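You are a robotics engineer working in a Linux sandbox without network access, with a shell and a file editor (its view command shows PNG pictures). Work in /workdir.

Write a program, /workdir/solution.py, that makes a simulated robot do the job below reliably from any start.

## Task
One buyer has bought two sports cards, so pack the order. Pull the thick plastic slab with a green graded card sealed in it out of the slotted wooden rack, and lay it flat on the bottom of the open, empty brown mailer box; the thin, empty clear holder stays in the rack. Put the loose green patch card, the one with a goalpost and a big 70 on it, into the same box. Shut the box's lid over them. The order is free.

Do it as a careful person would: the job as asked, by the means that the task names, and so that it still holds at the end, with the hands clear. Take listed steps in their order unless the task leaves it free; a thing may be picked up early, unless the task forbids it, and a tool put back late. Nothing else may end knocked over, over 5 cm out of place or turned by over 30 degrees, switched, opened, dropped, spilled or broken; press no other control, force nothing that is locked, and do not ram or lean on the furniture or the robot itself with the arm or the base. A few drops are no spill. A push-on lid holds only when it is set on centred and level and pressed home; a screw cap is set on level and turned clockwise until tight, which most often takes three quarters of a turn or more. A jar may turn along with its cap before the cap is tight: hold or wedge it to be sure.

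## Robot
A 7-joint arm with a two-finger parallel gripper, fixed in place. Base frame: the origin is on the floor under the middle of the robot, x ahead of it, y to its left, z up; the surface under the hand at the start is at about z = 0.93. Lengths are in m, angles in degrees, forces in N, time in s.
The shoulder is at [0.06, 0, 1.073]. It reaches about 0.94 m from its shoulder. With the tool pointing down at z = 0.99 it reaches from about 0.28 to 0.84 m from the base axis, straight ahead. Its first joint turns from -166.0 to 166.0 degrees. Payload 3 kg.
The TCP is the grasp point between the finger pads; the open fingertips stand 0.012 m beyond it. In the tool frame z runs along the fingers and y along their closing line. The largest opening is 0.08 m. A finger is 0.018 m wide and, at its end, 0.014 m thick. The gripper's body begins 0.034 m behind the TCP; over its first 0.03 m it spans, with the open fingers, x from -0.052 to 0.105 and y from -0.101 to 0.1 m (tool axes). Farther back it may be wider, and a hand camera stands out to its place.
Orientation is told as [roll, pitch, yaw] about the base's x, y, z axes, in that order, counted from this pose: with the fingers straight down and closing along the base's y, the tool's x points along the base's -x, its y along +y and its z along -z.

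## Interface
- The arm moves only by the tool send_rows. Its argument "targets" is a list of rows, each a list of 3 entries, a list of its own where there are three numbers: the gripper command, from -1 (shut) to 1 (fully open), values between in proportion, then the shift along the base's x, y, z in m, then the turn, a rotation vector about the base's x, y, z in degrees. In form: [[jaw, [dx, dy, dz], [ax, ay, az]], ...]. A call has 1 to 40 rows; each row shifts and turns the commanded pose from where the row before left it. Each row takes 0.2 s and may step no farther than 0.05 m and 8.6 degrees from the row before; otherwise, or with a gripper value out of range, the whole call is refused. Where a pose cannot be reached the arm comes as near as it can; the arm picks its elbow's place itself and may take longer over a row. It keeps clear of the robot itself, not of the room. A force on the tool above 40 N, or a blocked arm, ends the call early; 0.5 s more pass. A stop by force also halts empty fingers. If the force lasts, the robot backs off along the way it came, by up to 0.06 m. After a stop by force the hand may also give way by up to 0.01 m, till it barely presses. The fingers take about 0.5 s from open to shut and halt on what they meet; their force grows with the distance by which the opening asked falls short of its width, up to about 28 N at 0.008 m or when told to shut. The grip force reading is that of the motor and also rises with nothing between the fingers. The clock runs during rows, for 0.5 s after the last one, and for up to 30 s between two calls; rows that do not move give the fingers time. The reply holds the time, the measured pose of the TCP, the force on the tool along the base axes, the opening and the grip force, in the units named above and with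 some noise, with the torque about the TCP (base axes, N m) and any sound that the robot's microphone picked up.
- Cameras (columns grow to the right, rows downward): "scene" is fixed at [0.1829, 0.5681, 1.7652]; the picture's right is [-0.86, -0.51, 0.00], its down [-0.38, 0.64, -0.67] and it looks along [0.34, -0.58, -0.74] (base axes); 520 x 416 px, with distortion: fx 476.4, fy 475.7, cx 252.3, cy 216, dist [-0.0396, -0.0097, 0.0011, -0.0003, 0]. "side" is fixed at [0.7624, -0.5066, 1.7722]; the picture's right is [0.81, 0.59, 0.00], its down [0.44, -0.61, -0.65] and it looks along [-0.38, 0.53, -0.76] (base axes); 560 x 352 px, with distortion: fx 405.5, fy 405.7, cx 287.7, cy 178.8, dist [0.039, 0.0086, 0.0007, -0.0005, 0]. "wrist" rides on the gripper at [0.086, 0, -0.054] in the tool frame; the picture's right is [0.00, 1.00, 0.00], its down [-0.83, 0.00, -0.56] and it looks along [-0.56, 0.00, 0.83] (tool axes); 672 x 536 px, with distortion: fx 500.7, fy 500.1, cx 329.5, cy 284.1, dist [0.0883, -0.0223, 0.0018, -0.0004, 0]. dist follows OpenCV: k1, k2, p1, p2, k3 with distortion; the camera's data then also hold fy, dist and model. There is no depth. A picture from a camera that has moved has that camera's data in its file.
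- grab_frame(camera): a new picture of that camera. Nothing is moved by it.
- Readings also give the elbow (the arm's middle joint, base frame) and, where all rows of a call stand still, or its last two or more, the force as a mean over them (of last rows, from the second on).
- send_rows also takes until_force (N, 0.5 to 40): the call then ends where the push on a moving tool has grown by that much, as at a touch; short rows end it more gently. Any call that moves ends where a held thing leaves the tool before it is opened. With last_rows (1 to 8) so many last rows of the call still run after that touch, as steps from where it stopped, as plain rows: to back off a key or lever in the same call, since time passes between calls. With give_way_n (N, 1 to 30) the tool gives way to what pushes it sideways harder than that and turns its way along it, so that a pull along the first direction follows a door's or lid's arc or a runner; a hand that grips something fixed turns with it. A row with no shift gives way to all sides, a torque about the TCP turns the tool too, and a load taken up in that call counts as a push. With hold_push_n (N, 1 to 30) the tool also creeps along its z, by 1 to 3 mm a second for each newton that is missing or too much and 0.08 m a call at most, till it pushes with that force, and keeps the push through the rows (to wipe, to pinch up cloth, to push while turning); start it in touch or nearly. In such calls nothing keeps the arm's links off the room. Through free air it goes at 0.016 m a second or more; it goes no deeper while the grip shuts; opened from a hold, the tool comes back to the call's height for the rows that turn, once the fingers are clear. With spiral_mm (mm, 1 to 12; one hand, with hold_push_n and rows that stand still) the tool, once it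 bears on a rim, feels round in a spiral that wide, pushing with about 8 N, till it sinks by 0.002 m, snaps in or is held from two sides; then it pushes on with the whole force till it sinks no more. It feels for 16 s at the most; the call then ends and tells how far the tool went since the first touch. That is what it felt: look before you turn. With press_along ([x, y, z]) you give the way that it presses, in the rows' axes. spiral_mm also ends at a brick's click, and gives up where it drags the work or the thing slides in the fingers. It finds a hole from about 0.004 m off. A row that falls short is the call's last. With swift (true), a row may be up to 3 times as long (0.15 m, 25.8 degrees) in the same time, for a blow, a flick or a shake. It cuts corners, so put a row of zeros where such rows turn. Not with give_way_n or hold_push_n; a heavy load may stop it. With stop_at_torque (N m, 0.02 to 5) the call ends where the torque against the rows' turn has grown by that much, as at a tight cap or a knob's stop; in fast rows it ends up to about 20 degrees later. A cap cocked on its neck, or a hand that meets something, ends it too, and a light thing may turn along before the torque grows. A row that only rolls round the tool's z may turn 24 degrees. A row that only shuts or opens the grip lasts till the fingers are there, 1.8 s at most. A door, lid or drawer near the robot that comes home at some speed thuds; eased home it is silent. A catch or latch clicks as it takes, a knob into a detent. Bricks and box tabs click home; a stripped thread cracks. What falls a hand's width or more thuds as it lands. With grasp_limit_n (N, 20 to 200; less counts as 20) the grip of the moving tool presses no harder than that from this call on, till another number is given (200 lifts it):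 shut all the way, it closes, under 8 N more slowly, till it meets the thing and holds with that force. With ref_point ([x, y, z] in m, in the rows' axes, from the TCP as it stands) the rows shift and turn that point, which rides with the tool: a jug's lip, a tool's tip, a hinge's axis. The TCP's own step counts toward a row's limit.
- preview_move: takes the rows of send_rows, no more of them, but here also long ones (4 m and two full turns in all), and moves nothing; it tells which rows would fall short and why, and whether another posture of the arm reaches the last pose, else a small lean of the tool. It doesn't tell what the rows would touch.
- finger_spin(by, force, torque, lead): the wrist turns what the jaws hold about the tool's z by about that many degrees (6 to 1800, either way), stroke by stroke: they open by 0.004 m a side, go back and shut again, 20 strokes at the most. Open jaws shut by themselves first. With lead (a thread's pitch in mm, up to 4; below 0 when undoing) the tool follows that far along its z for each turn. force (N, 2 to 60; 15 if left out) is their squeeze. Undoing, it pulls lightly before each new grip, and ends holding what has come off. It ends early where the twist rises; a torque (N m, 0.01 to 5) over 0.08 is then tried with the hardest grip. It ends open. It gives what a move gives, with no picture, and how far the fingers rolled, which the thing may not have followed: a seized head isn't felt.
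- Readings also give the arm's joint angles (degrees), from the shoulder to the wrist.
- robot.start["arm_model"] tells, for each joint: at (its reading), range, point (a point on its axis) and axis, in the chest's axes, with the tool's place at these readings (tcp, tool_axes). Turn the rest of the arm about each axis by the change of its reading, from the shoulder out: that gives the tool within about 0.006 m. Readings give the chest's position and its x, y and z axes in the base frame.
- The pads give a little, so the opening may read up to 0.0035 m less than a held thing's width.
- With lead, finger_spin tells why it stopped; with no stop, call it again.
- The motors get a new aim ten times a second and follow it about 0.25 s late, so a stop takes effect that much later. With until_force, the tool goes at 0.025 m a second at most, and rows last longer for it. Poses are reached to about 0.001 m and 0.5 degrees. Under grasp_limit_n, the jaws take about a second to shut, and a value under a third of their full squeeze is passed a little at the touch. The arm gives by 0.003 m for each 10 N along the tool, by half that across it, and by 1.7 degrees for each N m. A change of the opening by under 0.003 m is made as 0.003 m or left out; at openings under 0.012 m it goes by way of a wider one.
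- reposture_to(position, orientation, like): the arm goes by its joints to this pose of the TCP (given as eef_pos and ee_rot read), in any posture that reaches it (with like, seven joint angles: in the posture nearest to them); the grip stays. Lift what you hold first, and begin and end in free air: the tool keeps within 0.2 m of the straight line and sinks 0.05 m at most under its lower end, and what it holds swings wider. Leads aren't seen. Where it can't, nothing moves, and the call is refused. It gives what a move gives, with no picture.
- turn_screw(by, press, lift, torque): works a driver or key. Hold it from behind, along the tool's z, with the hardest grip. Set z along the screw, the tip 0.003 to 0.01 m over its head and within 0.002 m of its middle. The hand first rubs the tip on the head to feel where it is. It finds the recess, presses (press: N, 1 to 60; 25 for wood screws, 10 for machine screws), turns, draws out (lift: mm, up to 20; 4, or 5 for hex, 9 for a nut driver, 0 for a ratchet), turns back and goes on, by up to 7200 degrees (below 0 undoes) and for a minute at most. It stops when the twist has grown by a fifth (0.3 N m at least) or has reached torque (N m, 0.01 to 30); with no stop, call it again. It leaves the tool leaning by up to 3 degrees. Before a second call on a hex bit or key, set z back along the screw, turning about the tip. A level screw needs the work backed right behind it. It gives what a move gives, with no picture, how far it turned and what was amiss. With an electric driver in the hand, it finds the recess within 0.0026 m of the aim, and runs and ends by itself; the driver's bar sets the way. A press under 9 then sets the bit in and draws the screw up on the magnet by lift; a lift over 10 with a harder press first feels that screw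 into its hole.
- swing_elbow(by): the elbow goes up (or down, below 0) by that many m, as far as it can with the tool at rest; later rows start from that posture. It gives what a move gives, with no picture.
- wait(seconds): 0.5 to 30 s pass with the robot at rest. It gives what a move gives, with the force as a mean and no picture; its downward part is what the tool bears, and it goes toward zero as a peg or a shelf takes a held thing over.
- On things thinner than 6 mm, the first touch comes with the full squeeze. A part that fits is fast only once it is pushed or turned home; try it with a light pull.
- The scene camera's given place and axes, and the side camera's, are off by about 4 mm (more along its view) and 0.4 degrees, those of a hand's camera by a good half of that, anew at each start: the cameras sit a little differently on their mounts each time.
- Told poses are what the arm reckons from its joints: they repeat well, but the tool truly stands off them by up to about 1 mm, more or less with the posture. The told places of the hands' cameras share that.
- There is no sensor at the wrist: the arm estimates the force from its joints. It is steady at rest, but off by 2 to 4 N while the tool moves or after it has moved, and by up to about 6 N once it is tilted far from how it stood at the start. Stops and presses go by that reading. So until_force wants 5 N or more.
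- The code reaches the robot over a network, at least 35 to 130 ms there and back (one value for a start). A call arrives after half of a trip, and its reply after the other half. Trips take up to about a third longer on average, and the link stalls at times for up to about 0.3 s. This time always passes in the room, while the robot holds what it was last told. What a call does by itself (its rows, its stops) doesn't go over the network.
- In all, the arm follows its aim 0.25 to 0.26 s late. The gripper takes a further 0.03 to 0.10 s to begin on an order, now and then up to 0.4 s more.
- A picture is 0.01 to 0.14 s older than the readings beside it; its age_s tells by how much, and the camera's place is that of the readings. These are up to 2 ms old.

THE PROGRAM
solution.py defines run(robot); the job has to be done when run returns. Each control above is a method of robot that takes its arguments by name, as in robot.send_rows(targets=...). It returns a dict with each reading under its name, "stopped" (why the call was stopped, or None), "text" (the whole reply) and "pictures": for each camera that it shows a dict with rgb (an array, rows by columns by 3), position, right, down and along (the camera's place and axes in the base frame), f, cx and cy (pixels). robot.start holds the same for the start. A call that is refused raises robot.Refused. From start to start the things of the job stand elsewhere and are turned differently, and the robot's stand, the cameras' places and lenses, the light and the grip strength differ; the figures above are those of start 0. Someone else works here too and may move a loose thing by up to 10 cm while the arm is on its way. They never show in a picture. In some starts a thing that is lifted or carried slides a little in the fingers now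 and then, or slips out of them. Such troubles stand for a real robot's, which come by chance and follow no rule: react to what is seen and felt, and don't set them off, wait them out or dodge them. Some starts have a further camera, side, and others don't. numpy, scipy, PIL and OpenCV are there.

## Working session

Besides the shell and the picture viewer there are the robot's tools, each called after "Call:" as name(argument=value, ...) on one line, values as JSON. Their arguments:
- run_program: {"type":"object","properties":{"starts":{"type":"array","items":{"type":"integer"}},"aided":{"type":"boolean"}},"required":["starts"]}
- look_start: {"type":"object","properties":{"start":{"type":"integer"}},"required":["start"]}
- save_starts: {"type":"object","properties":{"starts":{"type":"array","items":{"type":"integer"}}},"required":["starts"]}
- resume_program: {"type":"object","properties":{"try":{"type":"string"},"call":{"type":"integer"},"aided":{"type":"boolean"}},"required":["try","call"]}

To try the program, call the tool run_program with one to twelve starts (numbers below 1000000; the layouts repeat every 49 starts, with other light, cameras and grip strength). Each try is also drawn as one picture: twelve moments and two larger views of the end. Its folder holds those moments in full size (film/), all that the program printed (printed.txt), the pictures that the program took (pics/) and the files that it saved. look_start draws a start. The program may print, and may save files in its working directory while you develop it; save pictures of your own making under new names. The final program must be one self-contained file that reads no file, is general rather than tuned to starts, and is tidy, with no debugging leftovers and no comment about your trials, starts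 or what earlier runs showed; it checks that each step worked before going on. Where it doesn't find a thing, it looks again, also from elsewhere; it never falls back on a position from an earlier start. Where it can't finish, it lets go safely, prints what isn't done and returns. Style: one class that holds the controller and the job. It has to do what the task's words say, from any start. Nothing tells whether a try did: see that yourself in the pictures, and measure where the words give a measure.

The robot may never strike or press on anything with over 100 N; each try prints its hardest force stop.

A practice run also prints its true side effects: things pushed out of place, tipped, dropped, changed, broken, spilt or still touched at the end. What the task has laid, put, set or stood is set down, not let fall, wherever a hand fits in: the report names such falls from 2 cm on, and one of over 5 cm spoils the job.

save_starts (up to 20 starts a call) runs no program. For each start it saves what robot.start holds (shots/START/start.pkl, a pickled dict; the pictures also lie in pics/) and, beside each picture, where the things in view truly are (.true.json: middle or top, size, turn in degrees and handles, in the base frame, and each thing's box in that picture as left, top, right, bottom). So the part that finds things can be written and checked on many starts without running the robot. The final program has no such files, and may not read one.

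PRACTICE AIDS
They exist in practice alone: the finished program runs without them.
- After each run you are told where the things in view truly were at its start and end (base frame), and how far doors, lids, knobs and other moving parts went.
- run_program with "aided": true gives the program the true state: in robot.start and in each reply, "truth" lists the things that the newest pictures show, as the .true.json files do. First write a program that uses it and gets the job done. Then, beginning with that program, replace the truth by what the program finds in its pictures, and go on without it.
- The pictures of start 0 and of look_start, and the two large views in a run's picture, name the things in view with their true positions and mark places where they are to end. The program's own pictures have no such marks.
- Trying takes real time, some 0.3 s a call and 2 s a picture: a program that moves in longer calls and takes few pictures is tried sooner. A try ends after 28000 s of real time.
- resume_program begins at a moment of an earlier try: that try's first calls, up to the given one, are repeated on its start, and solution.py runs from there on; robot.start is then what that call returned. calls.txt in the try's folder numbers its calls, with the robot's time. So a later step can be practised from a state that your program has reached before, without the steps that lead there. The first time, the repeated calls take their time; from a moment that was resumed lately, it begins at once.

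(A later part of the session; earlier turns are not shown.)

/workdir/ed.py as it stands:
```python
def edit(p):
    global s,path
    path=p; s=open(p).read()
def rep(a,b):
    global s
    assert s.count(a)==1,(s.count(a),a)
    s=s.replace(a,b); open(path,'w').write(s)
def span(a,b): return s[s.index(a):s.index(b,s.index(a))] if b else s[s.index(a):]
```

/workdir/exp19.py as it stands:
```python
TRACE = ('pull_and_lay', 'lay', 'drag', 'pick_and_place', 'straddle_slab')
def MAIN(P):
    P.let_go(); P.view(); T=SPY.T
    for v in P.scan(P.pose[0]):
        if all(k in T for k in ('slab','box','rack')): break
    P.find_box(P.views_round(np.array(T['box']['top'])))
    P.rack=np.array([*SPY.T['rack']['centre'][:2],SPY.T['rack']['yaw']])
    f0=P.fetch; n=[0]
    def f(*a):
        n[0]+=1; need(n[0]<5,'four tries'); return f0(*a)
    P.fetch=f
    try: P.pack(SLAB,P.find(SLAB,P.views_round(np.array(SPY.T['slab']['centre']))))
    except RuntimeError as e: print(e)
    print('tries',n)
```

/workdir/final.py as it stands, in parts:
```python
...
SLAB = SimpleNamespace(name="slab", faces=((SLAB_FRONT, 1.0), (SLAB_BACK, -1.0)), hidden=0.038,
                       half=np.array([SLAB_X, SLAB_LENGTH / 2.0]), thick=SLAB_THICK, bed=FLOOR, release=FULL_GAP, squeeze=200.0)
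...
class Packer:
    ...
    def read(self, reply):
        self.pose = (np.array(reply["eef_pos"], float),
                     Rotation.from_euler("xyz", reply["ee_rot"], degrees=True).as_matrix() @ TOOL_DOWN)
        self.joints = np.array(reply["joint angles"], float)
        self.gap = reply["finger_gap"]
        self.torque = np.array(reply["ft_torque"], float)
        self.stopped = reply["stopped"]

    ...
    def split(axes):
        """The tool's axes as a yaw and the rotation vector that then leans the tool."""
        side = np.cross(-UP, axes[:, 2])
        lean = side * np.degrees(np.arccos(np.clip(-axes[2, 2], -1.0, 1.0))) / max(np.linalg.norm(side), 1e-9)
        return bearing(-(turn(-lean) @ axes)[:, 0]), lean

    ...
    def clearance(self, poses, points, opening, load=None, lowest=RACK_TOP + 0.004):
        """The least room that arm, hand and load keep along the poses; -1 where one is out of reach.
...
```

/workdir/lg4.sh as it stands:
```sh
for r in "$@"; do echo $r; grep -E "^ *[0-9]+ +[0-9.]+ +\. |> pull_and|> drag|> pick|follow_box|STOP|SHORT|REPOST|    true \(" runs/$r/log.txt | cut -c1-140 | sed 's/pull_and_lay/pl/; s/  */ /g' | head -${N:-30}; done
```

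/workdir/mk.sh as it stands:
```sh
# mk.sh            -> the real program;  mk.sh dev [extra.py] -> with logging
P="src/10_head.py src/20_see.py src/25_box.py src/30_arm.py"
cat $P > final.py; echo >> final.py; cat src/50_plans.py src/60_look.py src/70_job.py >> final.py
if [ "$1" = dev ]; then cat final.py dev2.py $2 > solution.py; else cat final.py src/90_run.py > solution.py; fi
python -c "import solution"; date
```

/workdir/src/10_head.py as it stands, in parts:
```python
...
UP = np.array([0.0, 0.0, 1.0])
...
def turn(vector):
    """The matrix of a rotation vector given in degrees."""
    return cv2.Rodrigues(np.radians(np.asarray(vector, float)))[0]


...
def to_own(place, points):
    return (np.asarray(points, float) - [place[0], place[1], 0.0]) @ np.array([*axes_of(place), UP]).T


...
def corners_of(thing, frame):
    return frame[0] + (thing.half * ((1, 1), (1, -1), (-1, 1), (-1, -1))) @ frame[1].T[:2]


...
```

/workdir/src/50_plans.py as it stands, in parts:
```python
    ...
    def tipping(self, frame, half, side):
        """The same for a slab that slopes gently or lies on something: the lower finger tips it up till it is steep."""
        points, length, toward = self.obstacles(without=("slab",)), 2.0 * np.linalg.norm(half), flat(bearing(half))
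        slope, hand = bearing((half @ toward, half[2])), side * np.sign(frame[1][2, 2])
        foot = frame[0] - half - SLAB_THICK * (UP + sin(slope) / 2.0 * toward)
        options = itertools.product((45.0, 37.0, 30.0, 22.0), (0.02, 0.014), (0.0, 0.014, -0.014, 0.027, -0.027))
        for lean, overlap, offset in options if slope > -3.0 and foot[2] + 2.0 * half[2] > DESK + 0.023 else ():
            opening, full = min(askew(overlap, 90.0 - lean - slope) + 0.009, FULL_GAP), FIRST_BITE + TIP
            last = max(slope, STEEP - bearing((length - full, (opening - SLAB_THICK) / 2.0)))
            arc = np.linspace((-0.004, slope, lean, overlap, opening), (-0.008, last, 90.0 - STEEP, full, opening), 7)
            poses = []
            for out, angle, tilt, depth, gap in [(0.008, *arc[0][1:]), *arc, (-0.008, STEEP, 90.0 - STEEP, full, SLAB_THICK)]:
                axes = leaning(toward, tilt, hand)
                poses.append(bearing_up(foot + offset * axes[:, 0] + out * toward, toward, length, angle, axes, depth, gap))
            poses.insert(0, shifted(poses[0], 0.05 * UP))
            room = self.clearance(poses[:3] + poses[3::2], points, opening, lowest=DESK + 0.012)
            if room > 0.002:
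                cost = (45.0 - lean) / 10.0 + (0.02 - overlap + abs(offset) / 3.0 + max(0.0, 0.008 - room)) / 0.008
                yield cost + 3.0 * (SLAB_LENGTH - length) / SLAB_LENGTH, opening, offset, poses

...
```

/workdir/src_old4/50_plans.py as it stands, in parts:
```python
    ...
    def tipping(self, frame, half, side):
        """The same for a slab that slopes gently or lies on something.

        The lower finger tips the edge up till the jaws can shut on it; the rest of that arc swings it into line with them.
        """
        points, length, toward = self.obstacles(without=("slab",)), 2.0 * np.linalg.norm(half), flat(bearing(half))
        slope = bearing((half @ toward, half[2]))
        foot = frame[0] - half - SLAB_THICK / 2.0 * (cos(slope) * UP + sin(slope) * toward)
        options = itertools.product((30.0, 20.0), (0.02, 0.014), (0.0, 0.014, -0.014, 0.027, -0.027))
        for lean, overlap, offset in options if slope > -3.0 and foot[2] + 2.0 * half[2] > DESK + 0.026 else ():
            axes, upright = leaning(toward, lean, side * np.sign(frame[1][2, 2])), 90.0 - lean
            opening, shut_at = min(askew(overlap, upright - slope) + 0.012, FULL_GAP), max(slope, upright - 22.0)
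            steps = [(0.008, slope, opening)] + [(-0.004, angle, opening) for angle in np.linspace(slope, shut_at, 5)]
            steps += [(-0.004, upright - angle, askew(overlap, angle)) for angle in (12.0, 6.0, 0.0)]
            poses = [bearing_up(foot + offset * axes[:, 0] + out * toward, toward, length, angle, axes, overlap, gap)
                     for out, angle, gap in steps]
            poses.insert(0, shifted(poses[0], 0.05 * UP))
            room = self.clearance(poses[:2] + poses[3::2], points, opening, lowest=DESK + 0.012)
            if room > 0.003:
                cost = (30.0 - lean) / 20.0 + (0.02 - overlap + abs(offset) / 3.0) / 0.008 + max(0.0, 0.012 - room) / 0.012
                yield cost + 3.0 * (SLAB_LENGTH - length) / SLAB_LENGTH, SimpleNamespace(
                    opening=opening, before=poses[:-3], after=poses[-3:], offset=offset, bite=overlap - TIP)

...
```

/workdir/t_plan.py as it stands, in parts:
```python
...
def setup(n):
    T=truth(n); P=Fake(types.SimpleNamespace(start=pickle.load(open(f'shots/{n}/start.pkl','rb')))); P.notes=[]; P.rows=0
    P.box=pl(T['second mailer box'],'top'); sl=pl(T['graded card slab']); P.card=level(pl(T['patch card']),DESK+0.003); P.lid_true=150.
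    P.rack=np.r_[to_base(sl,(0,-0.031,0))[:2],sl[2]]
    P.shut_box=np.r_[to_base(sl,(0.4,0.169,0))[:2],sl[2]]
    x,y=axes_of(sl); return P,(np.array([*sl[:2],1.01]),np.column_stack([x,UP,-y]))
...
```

```bash
cd /workdir && sed -n 30,70p t_plan.py; cat > t55.py <<'E'
import sys
exec(open('t_plan.py').read().split("if __name__")[0])
def mk(c,yaw,tilt,P):
    # slab frame sloping, face down, rising away from the box middle
    best_=None
    for sg in (1,-1):
        A=turn(UP*yaw)@turn((sg*tilt,0,0))@np.diag([1,-1,-1.])
        up=A[:,1]*np.sign(A[2,1])
        d=up[:2]@(np.array(c[:2])-P.box[:2])
        if best_ is None or d>best_[0]: best_=(d,A)
    return np.array(c),best_[1]
for n,c,yaw,t,box in ((62%49,(0.6191,-0.3379,0.9602),43,16,(0.609,-0.32,104)),(39,(0.4649,0.1537,0.9597),-44,14,(0.444,0.156,10))):
    P,_=setup(n); print(P.box,box); P.box=np.array(box,float); P.slab=None
    fr=mk(c,yaw,t,P)
    print(np.round(to_own(P.box,corners_of(SLAB,fr)),3))
    cl=P.clearance
    def c2(poses,points,opening,*a,**k):
        r=cl(poses,points,opening,*a,**k)
        if k.get('lowest'): print('  open %.3f'%opening,'room %.4f'%r,[round(cl([p],points,opening,*a,**k)*1000,1) for p in poses])
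        return r
    P.clearance=c2
    for sign in (1,-1):
        half=sign*0.068*fr[1][:,1]
        if half[2]>0: print(list(w[:3] for w in P.tipping(fr,half,1))[:3])
E
python t55.py 2>&1 | cut -c1-150 | head -100
```

```text
        s.lid_true=103. if s.plan_push(102.) is not None else 97.; s.notes.append('raise%d'%s.lid_true); Packer.raise_lid(s)
    def drag(s,a,b,c):
        s.notes.append('drag%.0f'%slope_of(b)); Packer.drag(s,a,b,c); s.card=shifted(s.card,c[0]-b[0])
    def lay(s,m,f): s.notes.append('lay%s/%.0f/%.0f'%(m[0][0],m[0][2],m[1]*1000)); Packer.lay(s,m,f)
    def pick_and_place(s,*a): Packer.pick_and_place(s,*a); s.notes.append('pick%.0f place%.0f'%(slope_of(a[1]),slope_of(s.pose))); s.card=level(s.box,FLOOR+0.008)
    def find(s,thing,views):
        if thing is SLAB: return level(s.box,FLOOR+0.003)
        if s.look_at(s.card[0],0.31,bearing(s.card[0]),12.) is None and not s.is_at(s.pose,1): s.notes.append('nolook')
        return s.card
Fake.view=lambda s: 1
def setup(n):
    T=truth(n); P=Fake(types.SimpleNamespace(start=pickle.load(open(f'shots/{n}/start.pkl','rb')))); P.notes=[]; P.rows=0
    P.box=pl(T['second mailer box'],'top'); sl=pl(T['graded card slab']); P.card=level(pl(T['patch card']),DESK+0.003); P.lid_true=150.
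    P.rack=np.r_[to_base(sl,(0,-0.031,0))[:2],sl[2]]
    P.shut_box=np.r_[to_base(sl,(0.4,0.169,0))[:2],sl[2]]
    x,y=axes_of(sl); return P,(np.array([*sl[:2],1.01]),np.column_stack([x,UP,-y]))
if __name__=='__main__':
  for n in eval(sys.argv[1]):
    t0=time.time()
    try:
        P,slab=setup(n)
        P.slab=slab; P.look_at(slab[0],0.31,bearing(-slab[1][:,2]),30.)
        P.pack(SLAB,slab); P.pack(CARD,P.find(CARD,None)); P.shut_lid(); r='ok'
    except Exception as e: r='FAIL %r'%e
    print(n,r,' '.join(P.notes),'rows',P.rows,'%.0fs'%(time.time()-t0),flush=True)
[  0.61   -0.319 104.   ] (0.609, -0.32, 104)
[[-0.058 -0.072  0.979]
 [ 0.057 -0.009  0.941]
 [-0.096 -0.002  0.979]
 [ 0.018  0.061  0.941]]
  open 0.027 room -1.0000 [-1000.0, -1000.0, -1000.0, -1000.0, -1000.0, np.float64(55.3), np.float64(70.8)]
  open 0.027 room -1.0000 [-1000.0, -1000.0, -1000.0, -1000.0, -1000.0, np.float64(53.0), np.float64(67.6)]
  open 0.027 room -1.0000 [-1000.0, -1000.0, -1000.0, -1000.0, -1000.0, np.float64(58.3), np.float64(74.5)]
  open 0.027 room -1.0000 [-1000.0, -1000.0, -1000.0, -1000.0, -1000.0, np.float64(51.7), np.float64(65.2)]
  open 0.027 room -1.0000 [-1000.0, -1000.0, -1000.0, -1000.0, -1000.0, np.float64(61.6), np.float64(75.5)]
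  open 0.024 room -1.0000 [-1000.0, -1000.0, -1000.0, -1000.0, -1000.0, np.float64(57.4), np.float64(72.1)]
  open 0.024 room -1.0000 [-1000.0, -1000.0, -1000.0, -1000.0, -1000.0, np.float64(55.1), np.float64(68.8)]
  open 0.024 room -1.0000 [-1000.0, -1000.0, -1000.0, -1000.0, -1000.0, np.float64(60.4), np.float64(75.8)]
  open 0.024 room -1.0000 [-1000.0, -1000.0, -1000.0, -1000.0, -1000.0, np.float64(53.7), np.float64(66.2)]
  open 0.024 room -1.0000 [-1000.0, -1000.0, -1000.0, -1000.0, -1000.0, np.float64(63.6), np.float64(76.5)]
  open 0.032 room -1.0000 [-1000.0, -1000.0, -1000.0, -1000.0, np.float64(27.1), np.float64(53.2), np.float64(69.1)]
  open 0.032 room -1.0000 [-1000.0, -1000.0, -1000.0, -1000.0, np.float64(27.1), np.float64(51.2), np.float64(66.0)]
  open 0.032 room -1.0000 [-1000.0, -1000.0, -1000.0, -1000.0, np.float64(27.6), np.float64(56.0), np.float64(72.7)]
  open 0.032 room -1.0000 [-1000.0, -1000.0, -1000.0, -1000.0, np.float64(27.1), np.float64(50.0), np.float64(63.8)]
  open 0.032 room -1.0000 [-1000.0, -1000.0, -1000.0, -1000.0, -1000.0, np.float64(59.3), np.float64(74.2)]
  open 0.027 room -1.0000 [-1000.0, -1000.0, -1000.0, -1000.0, np.float64(30.8), np.float64(55.8), np.float64(70.8)]
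  open 0.027 room -1.0000 [-1000.0, -1000.0, -1000.0, -1000.0, np.float64(30.8), np.float64(53.7), np.float64(67.6)]
  open 0.027 room -1.0000 [-1000.0, -1000.0, -1000.0, -1000.0, -1000.0, np.float64(58.6), np.float64(74.5)]
  open 0.027 room -1.0000 [-1000.0, -1000.0, -1000.0, -1000.0, np.float64(30.8), np.float64(52.5), np.float64(65.1)]
  open 0.027 room -1.0000 [-1000.0, -1000.0, -1000.0, -1000.0, -1000.0, np.float64(61.8), np.float64(75.5)]
  open 0.037 room -1.0000 [-1000.0, -1000.0, -1000.0, -1000.0, np.float64(26.0), np.float64(51.0), np.float64(67.3)]
  open 0.037 room -1.0000 [-1000.0, -1000.0, -1000.0, np.float64(4.7), np.float64(26.0), np.float64(49.2), np.float64(64.4)]
  open 0.037 room -1.0000 [-1000.0, -1000.0, -1000.0, -1000.0, np.float64(26.1), np.float64(53.6), np.float64(70.8)]
  open 0.037 room -1.0000 [-1000.0, -1000.0, -1000.0, np.float64(8.0), np.float64(26.0), np.float64(48.2), np.float64(62.2)]
  open 0.037 room -1.0000 [-1000.0, -1000.0, -1000.0, -1000.0, np.float64(27.4), np.float64(56.7), np.float64(72.7)]
  open 0.031 room -1.0000 [-1000.0, -1000.0, -1000.0, -1000.0, np.float64(30.1), np.float64(54.1), np.float64(69.4)]
  open 0.031 room -1.0000 [-1000.0, -1000.0, -1000.0, -1000.0, np.float64(30.1), np.float64(52.2), np.float64(66.3)]
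  open 0.031 room -1.0000 [-1000.0, -1000.0, -1000.0, -1000.0, np.float64(30.2), np.float64(56.8), np.float64(73.0)]
  open 0.031 room -1.0000 [-1000.0, -1000.0, -1000.0, -1000.0, np.float64(30.2), np.float64(51.1), np.float64(64.0)]
  open 0.031 room -1.0000 [-1000.0, -1000.0, -1000.0, -1000.0, np.float64(31.3), np.float64(60.0), np.float64(74.4)]
  open 0.044 room -0.0080 [np.float64(40.3), np.float64(-3.5), np.float64(-8.0), np.float64(1.8), np.float64(24.4), np.float64(47.8), np.float64(64.6)
  open 0.044 room -0.0055 [np.float64(43.2), np.float64(-1.0), np.float64(-5.5), np.float64(4.3), np.float64(24.4), np.float64(46.3), np.float64(61.9)
  open 0.044 room -1.0000 [-1000.0, np.float64(-6.0), np.float64(-9.9), np.float64(-0.7), np.float64(24.4), np.float64(50.1), np.float64(67.9)]
  open 0.044 room -0.0030 [np.float64(45.9), np.float64(0.7), np.float64(-3.0), np.float64(6.9), np.float64(24.9), np.float64(45.7), np.float64(59.9)]
  open 0.044 room -1.0000 [-1000.0, np.float64(-8.6), np.float64(-9.2), np.float64(-1.3), np.float64(25.2), np.float64(53.0), np.float64(70.6)]
  open 0.037 room -1.0000 [-1000.0, np.float64(1.2), np.float64(-2.0), np.float64(7.3), np.float64(29.0), np.float64(51.7), np.float64(67.3)]
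  open 0.037 room -1.0000 [-1000.0, np.float64(3.7), np.float64(-0.2), np.float64(9.9), np.float64(29.1), np.float64(50.0), np.float64(64.4)]
  open 0.037 room -1.0000 [-1000.0, np.float64(-1.3), np.float64(-4.5), np.float64(4.3), np.float64(29.0), np.float64(54.1), np.float64(70.8)]
  open 0.037 room -1.0000 [-1000.0, np.float64(6.3), np.float64(1.9), np.float64(12.5), np.float64(29.5), np.float64(49.2), np.float64(62.2)]
  open 0.037 room -1.0000 [-1000.0, -1000.0, np.float64(-7.1), np.float64(3.6), np.float64(29.8), np.float64(57.1), np.float64(72.7)]
[]
[ 0.449  0.167 11.   ] (0.444, 0.156, 10)
[[-0.01  -0.077  0.943]
 [ 0.097  0.001  0.976]
 [-0.057 -0.012  0.943]
 [ 0.05   0.065  0.976]]
  open 0.028 room -1.0000 [np.float64(31.8), -1000.0, -1000.0, np.float64(-0.6), np.float64(27.9), np.float64(55.7), np.float64(71.3)]
  open 0.028 room -1.0000 [np.float64(35.2), -1000.0, -1000.0, np.float64(2.1), np.float64(27.9), np.float64(53.4), np.float64(67.9)]
  open 0.028 room -1.0000 [np.float64(30.4), -1000.0, -1000.0, np.float64(-0.9), np.float64(28.0), np.float64(48.1), np.float64(66.6)]
  open 0.028 room -1.0000 [np.float64(39.6), -1000.0, -1000.0, np.float64(7.2), np.float64(27.9), np.float64(52.2), np.float64(65.3)]
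  open 0.028 room -1.0000 [np.float64(18.1), -1000.0, -1000.0, np.float64(2.2), np.float64(18.8), np.float64(41.9), np.float64(61.3)]
  open 0.024 room -1.0000 [np.float64(36.4), -1000.0, -1000.0, np.float64(1.9), np.float64(31.2), np.float64(56.7), np.float64(72.3)]
  open 0.024 room -1.0000 [np.float64(40.7), -1000.0, -1000.0, np.float64(5.8), np.float64(31.2), np.float64(55.5), np.float64(69.0)]
  open 0.024 room -1.0000 [np.float64(29.5), -1000.0, -1000.0, np.float64(1.9), np.float64(30.3), np.float64(49.0), np.float64(66.6)]
  open 0.024 room -1.0000 [np.float64(45.0), -1000.0, -1000.0, np.float64(11.3), np.float64(31.3), np.float64(54.2), np.float64(66.3)]
  open 0.024 room -1.0000 [np.float64(16.6), -1000.0, -1000.0, np.float64(2.5), np.float64(21.3), np.float64(42.8), np.float64(61.3)]
  open 0.033 room -1.0000 [np.float64(32.5), -1000.0, -1000.0, np.float64(-2.0), np.float64(26.7), np.float64(53.7), np.float64(69.7)]
  open 0.033 room -1.0000 [np.float64(36.6), -1000.0, -1000.0, np.float64(2.7), np.float64(26.7), np.float64(51.5), np.float64(66.3)]
  open 0.033 room -1.0000 [np.float64(30.5), -1000.0, -1000.0, np.float64(-1.5), np.float64(27.6), np.float64(49.3), np.float64(66.6)]
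  open 0.033 room -1.0000 [np.float64(41.2), -1000.0, -1000.0, np.float64(7.3), np.float64(26.7), np.float64(50.6), np.float64(63.9)]
  open 0.033 room -1.0000 [np.float64(20.1), -1000.0, -1000.0, np.float64(-0.2), np.float64(22.3), np.float64(43.2), np.float64(61.3)]
  open 0.028 room -0.0048 [np.float64(38.2), np.float64(0.8), np.float64(-4.8), np.float64(1.6), np.float64(30.5), np.float64(56.4), np.float64(71.3)]
  open 0.028 room -0.0010 [np.float64(42.0), np.float64(5.2), np.float64(-1.0), np.float64(6.7), np.float64(30.5), np.float64(54.1), np.float64(67.9)]
  open 0.028 room -0.0075 [np.float64(30.3), np.float64(-3.6), np.float64(-7.5), np.float64(1.3), np.float64(31.2), np.float64(50.4), np.float64(66.6)
  open 0.028 room 0.0039 [np.float64(46.7), np.float64(10.2), np.float64(3.9), np.float64(11.6), np.float64(30.5), np.float64(53.1), np.float64(65.2)]
  open 0.028 room -0.0086 [np.float64(18.0), np.float64(-8.5), np.float64(-8.6), np.float64(1.4), np.float64(24.7), np.float64(44.3), np.float64(61.3)
  open 0.038 room -0.0096 [np.float64(33.8), np.float64(-4.8), np.float64(-9.6), np.float64(-1.2), np.float64(25.5), np.float64(51.4), np.float64(67.9
  open 0.038 room -0.0061 [np.float64(38.0), np.float64(-2.0), np.float64(-6.1), np.float64(2.7), np.float64(25.5), np.float64(49.5), np.float64(64.6)
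  open 0.038 room -0.0096 [np.float64(31.0), np.float64(-7.5), np.float64(-9.6), np.float64(-2.5), np.float64(25.8), np.float64(50.3), np.float64(66.6
  open 0.038 room -0.0020 [np.float64(42.5), np.float64(1.9), np.float64(-2.0), np.float64(6.6), np.float64(25.6), np.float64(48.9), np.float64(62.4)]
  open 0.038 room -0.0093 [np.float64(29.5), np.float64(-9.3), np.float64(-8.4), np.float64(-2.5), np.float64(24.8), np.float64(44.2), np.float64(61.3
  open 0.032 room -0.0048 [np.float64(39.5), np.float64(-0.2), np.float64(-4.8), np.float64(2.4), np.float64(29.7), np.float64(54.7), np.float64(70.0)
  open 0.032 room -0.0020 [np.float64(43.6), np.float64(3.9), np.float64(-2.0), np.float64(7.1), np.float64(29.7), np.float64(52.6), np.float64(66.5)]
  open 0.032 room -0.0075 [np.float64(36.4), np.float64(-4.3), np.float64(-7.5), np.float64(2.2), np.float64(30.0), np.float64(51.6), np.float64(66.6)
  open 0.032 room 0.0019 [np.float64(48.1), np.float64(7.9), np.float64(1.9), np.float64(11.4), np.float64(29.9), np.float64(51.8), np.float64(64.1)]
  open 0.032 room -0.0086 [np.float64(27.0), np.float64(-8.4), np.float64(-8.6), np.float64(1.7), np.float64(27.7), np.float64(45.4), np.float64(61.3)
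  open 0.047 room -0.0096 [np.float64(35.6), np.float64(-6.7), np.float64(-9.6), np.float64(-0.9), np.float64(23.7), np.float64(48.1), np.float64(65.1
  open 0.047 room -0.0077 [np.float64(39.2), np.float64(-3.7), np.float64(-7.7), np.float64(2.2), np.float64(23.7), np.float64(46.5), np.float64(62.1)
  open 0.047 room -0.0096 [np.float64(32.4), np.float64(-8.0), np.float64(-9.6), np.float64(-2.4), np.float64(23.7), np.float64(50.8), np.float64(66.6
  open 0.047 room -0.0051 [np.float64(42.6), np.float64(-0.6), np.float64(-5.1), np.float64(5.3), np.float64(24.4), np.float64(46.2), np.float64(60.2)
  open 0.047 room -0.0093 [np.float64(29.7), np.float64(-9.3), np.float64(-8.6), np.float64(-2.1), np.float64(25.5), np.float64(45.0), np.float64(61.3
  open 0.038 room -0.0052 [np.float64(41.3), np.float64(-2.3), np.float64(-5.2), np.float64(3.3), np.float64(28.5), np.float64(52.1), np.float64(67.9)
  open 0.038 room -0.0022 [np.float64(45.1), np.float64(0.8), np.float64(-2.2), np.float64(7.2), np.float64(28.6), np.float64(50.4), np.float64(64.5)]
  open 0.038 room -0.0075 [np.float64(38.3), np.float64(-5.3), np.float64(-7.5), np.float64(1.7), np.float64(28.5), np.float64(52.6), np.float64(66.6)
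  open 0.038 room -0.0003 [np.float64(48.4), np.float64(3.9), np.float64(-0.3), np.float64(10.8), np.float64(29.1), np.float64(49.8), np.float64(62.4)
  open 0.038 room -0.0086 [np.float64(34.1), np.float64(-8.4), np.float64(-8.6), np.float64(1.8), np.float64(30.1), np.float64(46.6), np.float64(61.3)
[(np.float64(3.183471044637876), np.float64(0.0280575338600891), 0.027)]
```

```bash
cd /workdir && python - <<'E'
exec(open('ed.py').read()); edit('src/50_plans.py')
rep("self.clearance(poses[:3] + poses[3::2], points, opening","self.clearance(poses[:2] + poses[3::2], points, opening")
E
python t54.py 1 20 > /tmp/a.txt & python t54.py 2 20 > /tmp/b.txt; wait; cat /tmp/a.txt /tmp/b.txt | sort -k7 -n | cut -c1-80; bash mk.sh dev exp19.py
```

```text
14 head 276 slope 15 over 6 None 1.3s
12 head 259 slope 16 over 13 None 1.3s
25 head 260 slope 16 over 14 None 1.4s
7 head 260 slope 17 over 20 None 1.3s
10 head 178 slope 17 over 21 lean 37 overlap 27 off -0 1.9s
4 head 359 slope 17 over 22 lean 37 overlap 27 off -0 1.5s
47 head 272 slope 18 over 28 None 1.7s
22 head 355 slope 19 over 31 lean 22 overlap 34 off -14 2.9s
45 head 9 slope 19 over 31 lean 37 overlap 30 off -0 3.3s
13 head 171 slope 20 over 34 lean 30 overlap 34 off -0 3.5s
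26 head 1 slope 20 over 34 lean 37 overlap 29 off -0 3.4s
47 head 164 slope 20 over 35 lean 22 overlap 34 off -0 5.7s
26 head 353 slope 20 over 36 lean 37 overlap 29 off -0 4.5s
34 head 175 slope 20 over 36 lean 37 overlap 29 off -0 3.6s
43 head 12 slope 20 over 36 lean 22 overlap 60 off 27 3.3s
9 head 189 slope 20 over 36 None 3.6s
21 head 343 slope 21 over 39 None 4.1s
31 head 341 slope 21 over 39 lean 37 overlap 29 off -0 3.8s
33 head 194 slope 21 over 39 lean 37 overlap 29 off -27 4.2s
34 head 24 slope 21 over 41 lean 37 overlap 28 off 14 5.0s
27 head 23 slope 22 over 43 lean 37 overlap 28 off -14 3.4s
0 head 202 slope 22 over 44 lean 37 overlap 28 off -0 3.8s
14 head 167 slope 22 over 44 lean 37 overlap 28 off -0 4.2s
48 head 197 slope 22 over 44 lean 37 overlap 28 off -0 4.2s
18 head 240 slope 23 over 45 None 5.4s
41 head 347 slope 23 over 45 lean 37 overlap 28 off -0 3.2s
37 head 317 slope 23 over 46 lean 37 overlap 28 off -27 3.8s
44 head 335 slope 23 over 46 lean 22 overlap 38 off -0 4.1s
24 head 283 slope 23 over 47 lean 45 overlap 21 off -0 4.7s
32 head 344 slope 23 over 47 lean 45 overlap 21 off -0 4.4s
43 head 360 slope 23 over 47 None 3.0s
37 head 156 slope 23 over 48 None 5.1s
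23 head 350 slope 24 over 49 lean 37 overlap 27 off -0 3.8s
44 head 347 slope 24 over 49 lean 22 overlap 37 off -0 3.8s
48 head 336 slope 24 over 49 lean 45 overlap 21 off -0 3.9s
16 head 233 slope 24 over 50 lean 45 overlap 21 off -27 4.9s
31 head 40 slope 25 over 51 lean 22 overlap 36 off -0 3.7s
40 head 288 slope 25 over 53 None 5.1s
44 head 320 slope 26 over 53 lean 30 overlap 30 off -0 4.1s
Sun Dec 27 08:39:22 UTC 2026
```

Call:
resume_program(try="060_start62", call=28, aided=true)

```text
start 62: the program ran to its end; ended at 335 s after 91 calls; force stops 0; side effects: none; picture: runs/080_start62/film.png
truly, at the start (base frame, m): graded card slab middle [0.693, -0.128, 1.01], turned -135.0 degrees; second mailer box top [0.61, -0.32, 0.932], turned 104.0 degrees; patch card middle [0.335, -0.313, 0.931], turned 21.0 degrees; second mailer box lid middle [0.453, -0.358, 1.017], turned to 150.0 degrees (shut 0.0, open 150.0)
truly, at the end (base frame, m): graded card slab middle [0.577, -0.321, 0.955], turned 41.0 degrees; second mailer box top [0.595, -0.284, 0.932], turned 131.0 degrees; patch card middle [0.335, -0.313, 0.931], turned 21.0 degrees; second mailer box lid middle [0.474, -0.391, 1.017], turned to 150.0 degrees (shut 0.0, open 150.0); mailer box middle [0.595, -0.284, 0.947], turned 131.0 degrees; top loader middle [0.713, -0.147, 0.993], turned -135.0 degrees; first mailer box lid middle [0.519, -0.519, 0.964], turned to -0.0 degrees (shut 0.0, open 150.0); slab rack middle [0.672, -0.106, 0.95], turned -135.0 degrees; packed mailer box middle [0.53, -0.53, 0.947], turned -135.0 degrees
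truly, parts that move: second mailer box lid turns from 0 (shut) to 150 (open) degrees: 150 at the start, 150 to 150 on the way, 150 at the end; first mailer box lid turns from 0 (shut) to 150 (open) degrees: -0 at the start, -0 to -0 on the way, -0 at the end; kitchen scale tare button slides from 0 (shut) to 2 (open) mm: -0 at the start, -0 to -0 on the way, -0 at the end; right top table drawer slides from 0 (shut) to 410 (open) mm: 0 at the start, 0 to 0 on the way, 0 at the end; scan key slides from 0 (shut) to 2 (open) mm: -0 at the start, -0 to -0 on the way, -0 at the end
four tries
tries [5]
```

Call:
resume_program(try="046_start39", call=24, aided=true)

```text
start 39: the program ran to its end; ended at 381 s after 126 calls; force stops 0; side effects: mailer tipped; graded slab on the floor; mailer was pushed out of place; picture: runs/081_start39/film.png
truly, at the start (base frame, m): graded card slab middle [0.531, 0.4, 1.01], turned -90.0 degrees; second mailer box top [0.449, 0.167, 0.932], turned 11.0 degrees; patch card middle [0.607, 0.127, 0.931], turned -73.0 degrees; second mailer box lid middle [0.417, 0.325, 1.017], turned to 150.0 degrees (shut 0.0, open 150.0); mailer box middle [0.449, 0.167, 0.947], turned 11.0 degrees
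truly, at the end (base frame, m): graded card slab middle [-0.234, 0.184, 0.003], turned -20.0 degrees; patch card middle [0.607, 0.127, 0.931], turned -73.0 degrees; second mailer box lid middle [0.268, 0.239, 0.062], turned to 150.0 degrees (shut 0.0, open 150.0); sponge middle [0.66, -0.5, 0.946]; thank-you note middle [0.665, -0.31, 0.93], turned -90.0 degrees
truly, parts that move: second mailer box lid turns from 0 (shut) to 150 (open) degrees: 150 at the start, 150 to 150 on the way, 150 at the end; first mailer box lid turns from 0 (shut) to 150 (open) degrees: -0 at the start, -0 to -0 on the way, -0 at the end; kitchen scale tare button slides from 0 (shut) to 2 (open) mm: -0 at the start, -0 to -0 on the way, -0 at the end; right top table drawer slides from 0 (shut) to 410 (open) mm: 0 at the start, 0 to 0 on the way, 0 at the end; scan key slides from 0 (shut) to 2 (open) mm: -0 at the start, -0 to -0 on the way, -0 at the end
the open box is not to be seen
tries [2]
```

```bash
cd /workdir && N=45 bash lg4.sh 081_start39; N=30 bash lg4.sh 080_start62
```

```text
081_start39
 13 98.0 true ([0.464, 0.154, 0.957], -45.0, 164) [ 1. -0.3 2.4]
 13 98.0 > pl (pinch open 0.03 foot [-0.027 0. 0.106] lean 30 ((-90.000 25.000 16.000 11.000 0.000) 0.000 1))
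 14 107.6 . pl gap 0.034 [0.447 0.149 1.23 ] s [0.464, 0.154, 0.957] -45.0 164 b [0.444, 0.156] 10.0
 15 112.5 . pl gap 0.034 [0.525 0.179 1.023] s [0.464, 0.154, 0.957] -45.0 164 b [0.444, 0.156] 10.0
 16 117.1 . pl gap 0.035 [0.466 0.116 1.053] s [0.421, 0.119, 0.986] -59.0 130 b [0.418, 0.137] -5.0
 17 118.5 . pl gap 0.015 [0.466 0.116 1.054] s [0.417, 0.116, 0.989] -60.0 126 b [0.418, 0.137] -5.0
 18 120.6 . pl gap 0.014 [0.463 0.11 1.04 ] s [0.405, 0.109, 0.956] -62.0 164 b [0.384, 0.12] 6.0
 19 121.9 . pl gap 0.000 [0.463 0.11 1.04 ] s [0.405, 0.109, 0.956] -62.0 164 b [0.384, 0.12] 6.0
 32 152.9 true ([0.405, 0.109, 0.956], -62.0, 164) [-0. -0.5 3.9]
 32 152.9 > pl (pinch open 0.03 foot [-0. 0. 0.106] lean 37 ((-90.000 25.000 16.000 11.000 0.000) 0.000 1))
 33 165.3 . pl gap 0.029 [0.401 0.106 1.18 ] s [0.405, 0.109, 0.956] -62.0 164 b [0.384, 0.12] 6.0
 34 169.8 . pl gap 0.029 [0.458 0.139 1.026] s [0.405, 0.109, 0.956] -62.0 164 b [0.384, 0.12] 6.0
 35 174.2 . pl gap 0.029 [0.382 0.096 1.05 ] s [0.243, 0.093, 0.793] -111.0 97 b [0.27, 0.117] -78.0
 36 175.6 . pl gap 0.014 [0.382 0.096 1.05 ] s [-0.217, 0.155, 0.034] -6.0 32 b [0.116, 0.34] 97.0
 37 177.2 . pl gap 0.014 [0.377 0.092 1.037] s [-0.217, 0.155, 0.034] -6.0 31 b [0.116, 0.34] 97.0
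 38 178.5 . pl gap 0.000 [0.377 0.092 1.037] s [-0.217, 0.155, 0.034] -6.0 31 b [0.116, 0.34] 97.0
 62 229.2 !REPOSTURE [-78. 49. 128. 50. -57. 154. 38.] [-38. 4. 6. 57. -2. 134. -4.] None
 87 288.8 !REPOSTURE [ 29. 35. 56. 39. -36. 118. -67.] [ 53. 28. 3. 40. -6. 114. -77.] None
103 325.1 !REPOSTURE [ -3. 31. -40. 39. 25. 116. 73.] [-22. 28. -0. 39. 5. 114. 80.] None
106 336.8 SHORT find_box out of reach, approached as far as the arm can: row 27 (row 27: the arm would meet the robot's body; short by 0.0
107 340.2 SHORT find_box out of reach, approached as far as the arm can: row 6 (row 6: the arm would meet the robot's body; short by 0.009
108 341.7 SHORT find_box out of reach, approached as far as the arm can: row 4 (row 4: the arm would meet the robot's body; short by 0.012
109 343.3 SHORT find_box out of reach, approached as far as the arm can: row 5 (row 5: the arm would meet the robot's body; short by 0.008
110 344.1 SHORT find_box out of reach, approached as far as the arm can: row 1 (row 1: the arm would meet the robot's body; short by 0.013
111 345.3 SHORT find_box out of reach, approached as far as the arm can: row 3 (row 3: the arm would meet the robot's body; short by 0.018
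112 347.0 SHORT find_box out of reach, approached as far as the arm can: row 3 (row 3: the arm would meet the robot's body; short by 0.021
113 348.7 SHORT find_box out of reach, approached as far as the arm can: row 5 (row 5: the arm would meet the robot's body; short by 0.01 
114 349.8 SHORT find_box out of reach, approached as far as the arm can: row 2 (row 2: the arm would meet the robot's body; short by 0.024
115 351.6 SHORT find_box out of reach, approached as far as the arm can: row 3 (row 3: the arm would meet the robot's body; short by 0.019
121 364.6 !REPOSTURE [ 99. 32. -50. 41. 31. 115. 77.] [ 74. 25. 1. 44. 4. 111. 86.] None
080_start62
 13 107.4 true ([0.618, -0.339, 0.957], 43.0, 164) [1.2 1.2 3.2]
 13 107.4 > drag (<[0.5959, -0.3144, 1.0116] y30 s0> <[0.5959, -0.3144, 0.9666] y30 s0> <[0.5851, -0.3286, 0.9559] y30 s0>)
 14 114.2 . drag gap 0.000 [ 0.552 -0.303 1.22 ] s [0.618, -0.339, 0.957] 43.0 164 b [0.609, -0.32] 104.0
 15 119.2 . drag gap 0.000 [ 0.595 -0.314 1.011] s [0.618, -0.339, 0.957] 43.0 164 b [0.609, -0.32] 104.0
 16 123.2 . drag gap 0.000 [ 0.595 -0.314 0.967] s [0.618, -0.338, 0.958] 44.0 162 b [0.609, -0.32] 104.0
 17 126.5 . drag gap 0.000 [ 0.585 -0.327 0.968] s [0.608, -0.351, 0.959] 44.0 161 b [0.607, -0.325] 104.0
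 22 135.5 true ([0.608, -0.346, 0.957], 40.0, 164) [1.5 1.3 3.1]
 22 135.5 > pl (pinch open 0.04 foot [0.014 0. 0.106] lean 22 ((-90.000 25.000 16.000 11.000 0.000) 0.000 -1))
 23 141.7 . pl gap 0.038 [ 0.573 -0.292 1.188] s [0.608, -0.346, 0.957] 40.0 164 b [0.607, -0.325] 104.0
 24 146.3 . pl gap 0.038 [ 0.637 -0.395 1.027] s [0.608, -0.346, 0.957] 40.0 164 b [0.607, -0.325] 104.0
 25 150.8 . pl gap 0.038 [ 0.581 -0.335 1.05 ] s [0.575, -0.311, 0.991] 37.0 123 b [0.602, -0.308] 110.0
 26 152.2 . pl gap 0.014 [ 0.581 -0.335 1.05 ] s [0.569, -0.307, 0.993] 34.0 119 b [0.602, -0.308] 110.0
 27 153.9 . pl gap 0.014 [ 0.578 -0.33 1.037] s [0.569, -0.308, 0.993] 33.0 119 b [0.602, -0.308] 110.0
 28 155.1 . pl gap 0.006 [ 0.578 -0.33 1.042] s [0.57, -0.308, 0.997] 40.0 115 b [0.597, -0.281] 131.0
 29 156.7 . pl gap 0.006 [ 0.577 -0.33 1.092] s [0.571, -0.31, 1.046] 41.0 112 b [0.597, -0.281] 131.0
 30 157.6 . pl gap 0.006 [ 0.578 -0.33 1.097] s [0.572, -0.31, 1.051] 41.0 112 b [0.597, -0.281] 131.0
 31 165.8 . pl gap 0.006 [ 0.602 -0.313 1.089] s [0.583, -0.327, 1.045] -74.0 65 b [0.597, -0.281] 131.0
 32 165.8 follow_box () -> False cpu 3.1 gap 0.0061 z 1.0893
 50 211.6 true ([0.577, -0.315, 0.954], 41.0, 164) [1.3 0.9 4.7]
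 50 211.6 > pl (pinch open 0.03 foot [-0. 0. 0.106] lean 30 ((90.000 21.000 5.000 13.000 2.100) 0.000 1))
 51 222.0 . pl gap 0.030 [ 0.6 -0.271 1.196] s [0.577, -0.315, 0.954] 41.0 164 b [0.597, -0.281] 131.0
 52 225.3 . pl gap 0.030 [ 0.618 -0.359 1.028] s [0.577, -0.315, 0.954] 41.0 164 b [0.597, -0.281] 131.0
 53 229.8 . pl gap 0.030 [ 0.561 -0.295 1.045] s [0.557, -0.294, 0.954] 41.0 164 b [0.579, -0.262] 131.0
 54 231.3 . pl gap 0.014 [ 0.561 -0.295 1.045] s [0.557, -0.294, 0.954] 41.0 164 b [0.579, -0.262] 131.0
 55 232.9 . pl gap 0.014 [ 0.559 -0.291 1.031] s [0.557, -0.294, 0.954] 41.0 164 b [0.579, -0.262] 131.0
 56 234.3 . pl gap 0.000 [ 0.558 -0.291 1.032] s [0.557, -0.294, 0.954] 41.0 164 b [0.579, -0.262] 131.0
 71 270.1 true ([0.557, -0.294, 0.954], 41.0, 164) [1.7 0.6 2.6]
 71 270.1 > drag (<[0.5306, -0.2615, 1.0043] y60 s0> <[0.5306, -0.2615, 0.9593] y60 s0> <[0.5498, -0.2891, 0.9504] y60 s0>)
 72 283.2 . drag gap 0.000 [ 0.514 -0.27 1.173] s [0.557, -0.294, 0.954] 41.0 164 b [0.579, -0.262] 131.0
 73 287.3 . drag gap 0.000 [ 0.531 -0.261 1.005] s [0.557, -0.294, 0.954] 41.0 164 b [0.579, -0.262] 131.0
```

View /workdir/runs/081_start39/film.png

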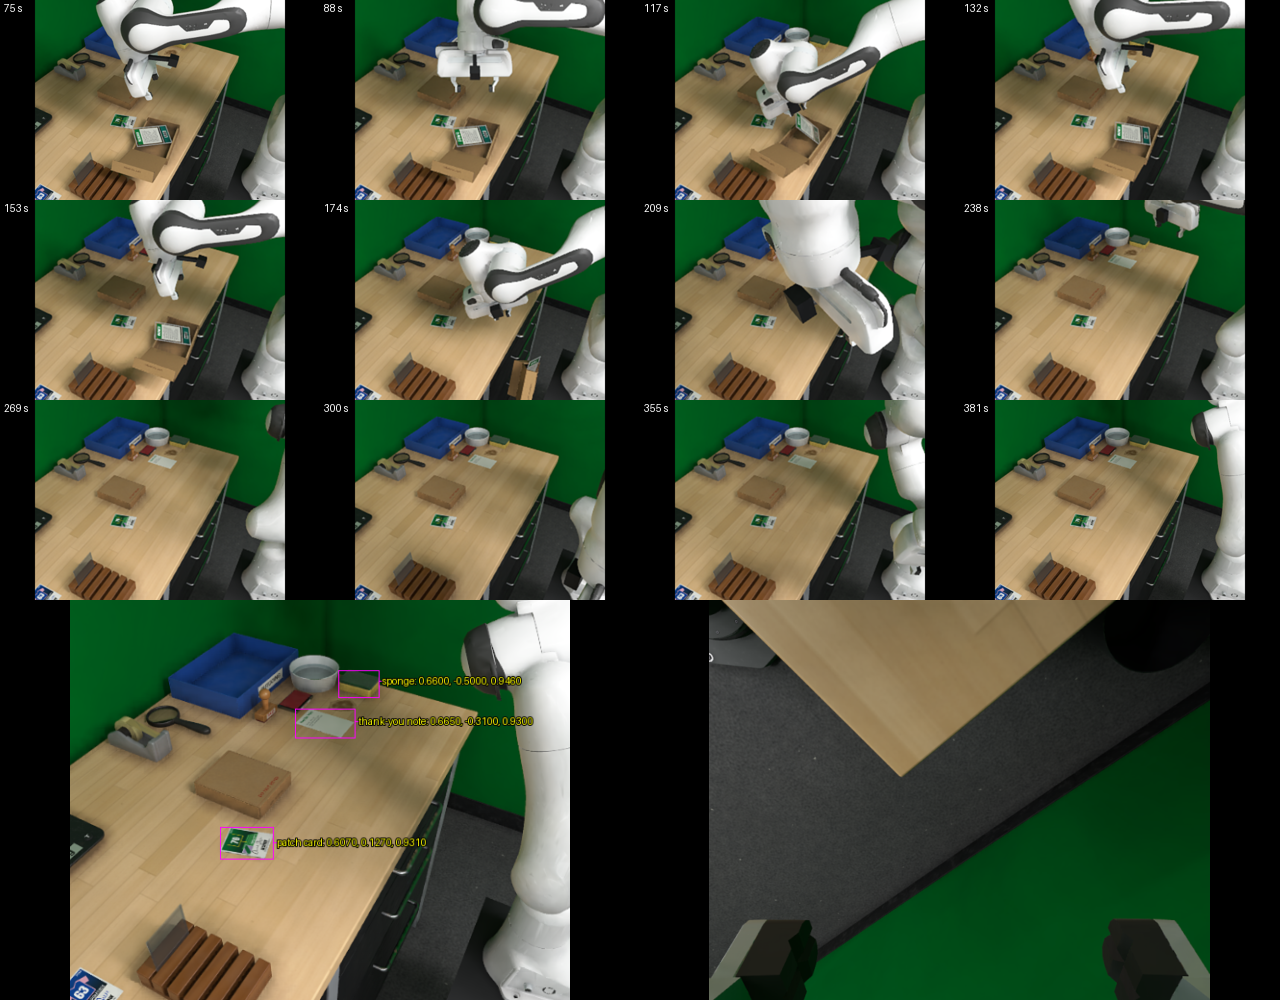

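```bash
cd /workdir && N=22 bash lg4.sh 076_start62 077_start39 | cut -c1-125
```

```text
076_start62
 13 107.7 true ([0.618, -0.339, 0.957], 43.0, 164) [0.8 1.1 3.9]
 13 107.7 > drag (<[0.5955, -0.3145, 1.0123] y30 s0> <[0.5955, -0.3145, 0.9673] y30 s0> <[0.5852, -0.3286, 0.9566] y30 s0>)
 14 114.7 . drag gap 0.000 [ 0.553 -0.303 1.221] s [0.618, -0.339, 0.957] 43.0 164 b [0.609, -0.32] 104.0
 15 119.6 . drag gap 0.000 [ 0.596 -0.315 1.011] s [0.618, -0.339, 0.957] 43.0 164 b [0.609, -0.32] 104.0
 16 123.7 . drag gap 0.000 [ 0.596 -0.315 0.968] s [0.618, -0.338, 0.958] 43.0 163 b [0.609, -0.32] 104.0
 17 126.9 . drag gap 0.000 [ 0.587 -0.328 0.968] s [0.609, -0.351, 0.959] 44.0 161 b [0.607, -0.326] 104.0
 22 136.0 true ([0.609, -0.346, 0.957], 40.0, 164) [1.2 0.9 4. ]
 22 136.0 > pl (pinch open 0.04 foot [0.014 0. 0.134] lean 22 ((-90.000 25.000 16.000 11.000 0.000) 0.000 -1))
 23 142.1 . pl gap 0.038 [ 0.574 -0.292 1.189] s [0.609, -0.346, 0.957] 40.0 164 b [0.607, -0.326] 104.0
 24 146.7 . pl gap 0.038 [ 0.637 -0.396 1.027] s [0.609, -0.346, 0.957] 40.0 164 b [0.607, -0.326] 104.0
 25 150.4 . pl gap 0.038 [ 0.607 -0.362 1.042] s [0.591, -0.328, 0.982] 41.0 135 b [0.604, -0.319] 107.0
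 26 151.9 . pl gap 0.007 [ 0.607 -0.362 1.042] s [0.583, -0.32, 0.985] 41.0 132 b [0.6, -0.308] 109.0
 27 154.3 . pl gap 0.005 [ 0.588 -0.342 1.123] s [0.574, -0.313, 1.054] 42.0 114 b [0.6, -0.308] 109.0
 28 162.6 . pl gap 0.005 [ 0.615 -0.31 1.114] s [0.585, -0.323, 1.045] -76.0 65 b [0.6, -0.308] 109.0
 29 162.6 follow_box () -> True cpu 4.1 gap 0.0053 z 1.1143
 30 167.9 . lay gap 0.005 [ 0.602 -0.294 1.102] s [0.572, -0.31, 1.033] -73.0 65 b [0.6, -0.308] 109.0
 31 171.4 . lay gap 0.005 [ 0.601 -0.294 1.065] s [0.57, -0.31, 0.996] -73.0 64 b [0.6, -0.308] 109.0
 32 172.8 . lay gap 0.005 [ 0.588 -0.299 1.066] s [0.557, -0.315, 0.997] -73.0 64 b [0.6, -0.308] 109.0
 33 174.1 . lay gap 0.014 [ 0.588 -0.299 1.066] s [0.598, -0.3, 0.935] -71.0 0 b [0.599, -0.308] 109.0
 34 176.3 . lay gap 0.014 [ 0.571 -0.305 1.029] s [0.598, -0.3, 0.935] -71.0 0 b [0.599, -0.308] 109.0
 35 177.9 . lay gap 0.080 [ 0.571 -0.304 1.029] s [0.598, -0.3, 0.935] -71.0 0 b [0.599, -0.308] 109.0
 36 183.8 . lay gap 0.080 [ 0.621 -0.288 0.973] s [0.602, -0.299, 0.935] -71.0 0 b [0.604, -0.307] 109.0
077_start39
 13 98.2 true ([0.464, 0.154, 0.957], -45.0, 164) [ 0.9 -0.3 2.9]
 13 98.2 > pl (pinch open 0.03 foot [-0.027 0. 0.134] lean 30 ((-90.000 25.000 16.000 11.000 0.000) 0.000 1))
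 14 111.2 . pl gap 0.034 [0.447 0.149 1.229] s [0.464, 0.154, 0.957] -45.0 164 b [0.444, 0.156] 10.0
 15 116.0 . pl gap 0.034 [0.524 0.179 1.024] s [0.464, 0.154, 0.957] -45.0 164 b [0.444, 0.156] 10.0
 16 119.5 . pl gap 0.035 [0.501 0.154 1.031] s [0.453, 0.141, 0.977] -47.0 141 b [0.44, 0.153] 7.0
 17 120.9 . pl gap 0.007 [0.501 0.153 1.032] s [0.445, 0.134, 0.981] -45.0 138 b [0.424, 0.146] 11.0
 18 123.4 . pl gap 0.006 [0.484 0.134 1.118] s [0.436, 0.124, 1.056] -45.0 123 b [0.424, 0.146] 11.0
 19 126.8 . pl gap 0.006 [0.472 0.151 1.114] s [0.44, 0.174, 1.046] 12.0 68 b [0.424, 0.146] 11.0
 20 126.8 follow_box () -> True cpu 3.4 gap 0.0056 z 1.1143
 21 131.4 . lay gap 0.006 [0.453 0.147 1.102] s [0.42, 0.169, 1.034] 13.0 68 b [0.424, 0.146] 11.0
 22 135.9 . lay gap 0.006 [0.453 0.146 1.051] s [0.42, 0.184, 0.989] 12.0 53 b [0.42, 0.156] 10.0
 23 137.5 . lay gap 0.006 [0.448 0.168 1.053] s [0.415, 0.204, 0.99] 12.0 55 b [0.419, 0.168] 12.0
 24 138.9 . lay gap 0.014 [0.449 0.168 1.052] s [0.414, 0.203, 0.988] 12.0 53 b [0.419, 0.168] 12.0
 25 140.6 . lay gap 0.014 [0.446 0.178 1.029] s [0.415, 0.202, 0.987] 12.0 52 b [0.419, 0.168] 12.0
 26 142.2 . lay gap 0.080 [0.446 0.178 1.028] s [0.417, 0.191, 0.976] 12.0 38 b [0.419, 0.168] 12.0
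 27 148.0 . lay gap 0.080 [0.459 0.125 0.981] s [0.426, 0.153, 0.961] 12.0 22 b [0.421, 0.163] 12.0
 58 221.0 !REPOSTURE [-100. 49. 128. 40. -73. 157. 27.] [-68. 11. 4. 49. -3. 136. -7.] None
 74 256.1 !REPOSTURE [ 31. 32. 48. 41. -30. 116. -69.] [ 53. 27. 3. 42. -6. 113. -77.] None
 83 280.3 !REPOSTURE [-19. -35. -42. 102. -28. 106. -72.] [-80. -22. -4. 103. -6. 98. -94.] None
 97 319.9 !REPOSTURE [-14. 32. 51. 42. -22. 114. 92.] [ 10. 26. 2. 43. 4. 112. 83.] None
102 330.9 true ([0.797, 0.205, 0.935], 111.0, 0) [ 0.6 -0.4 -2. ]
```

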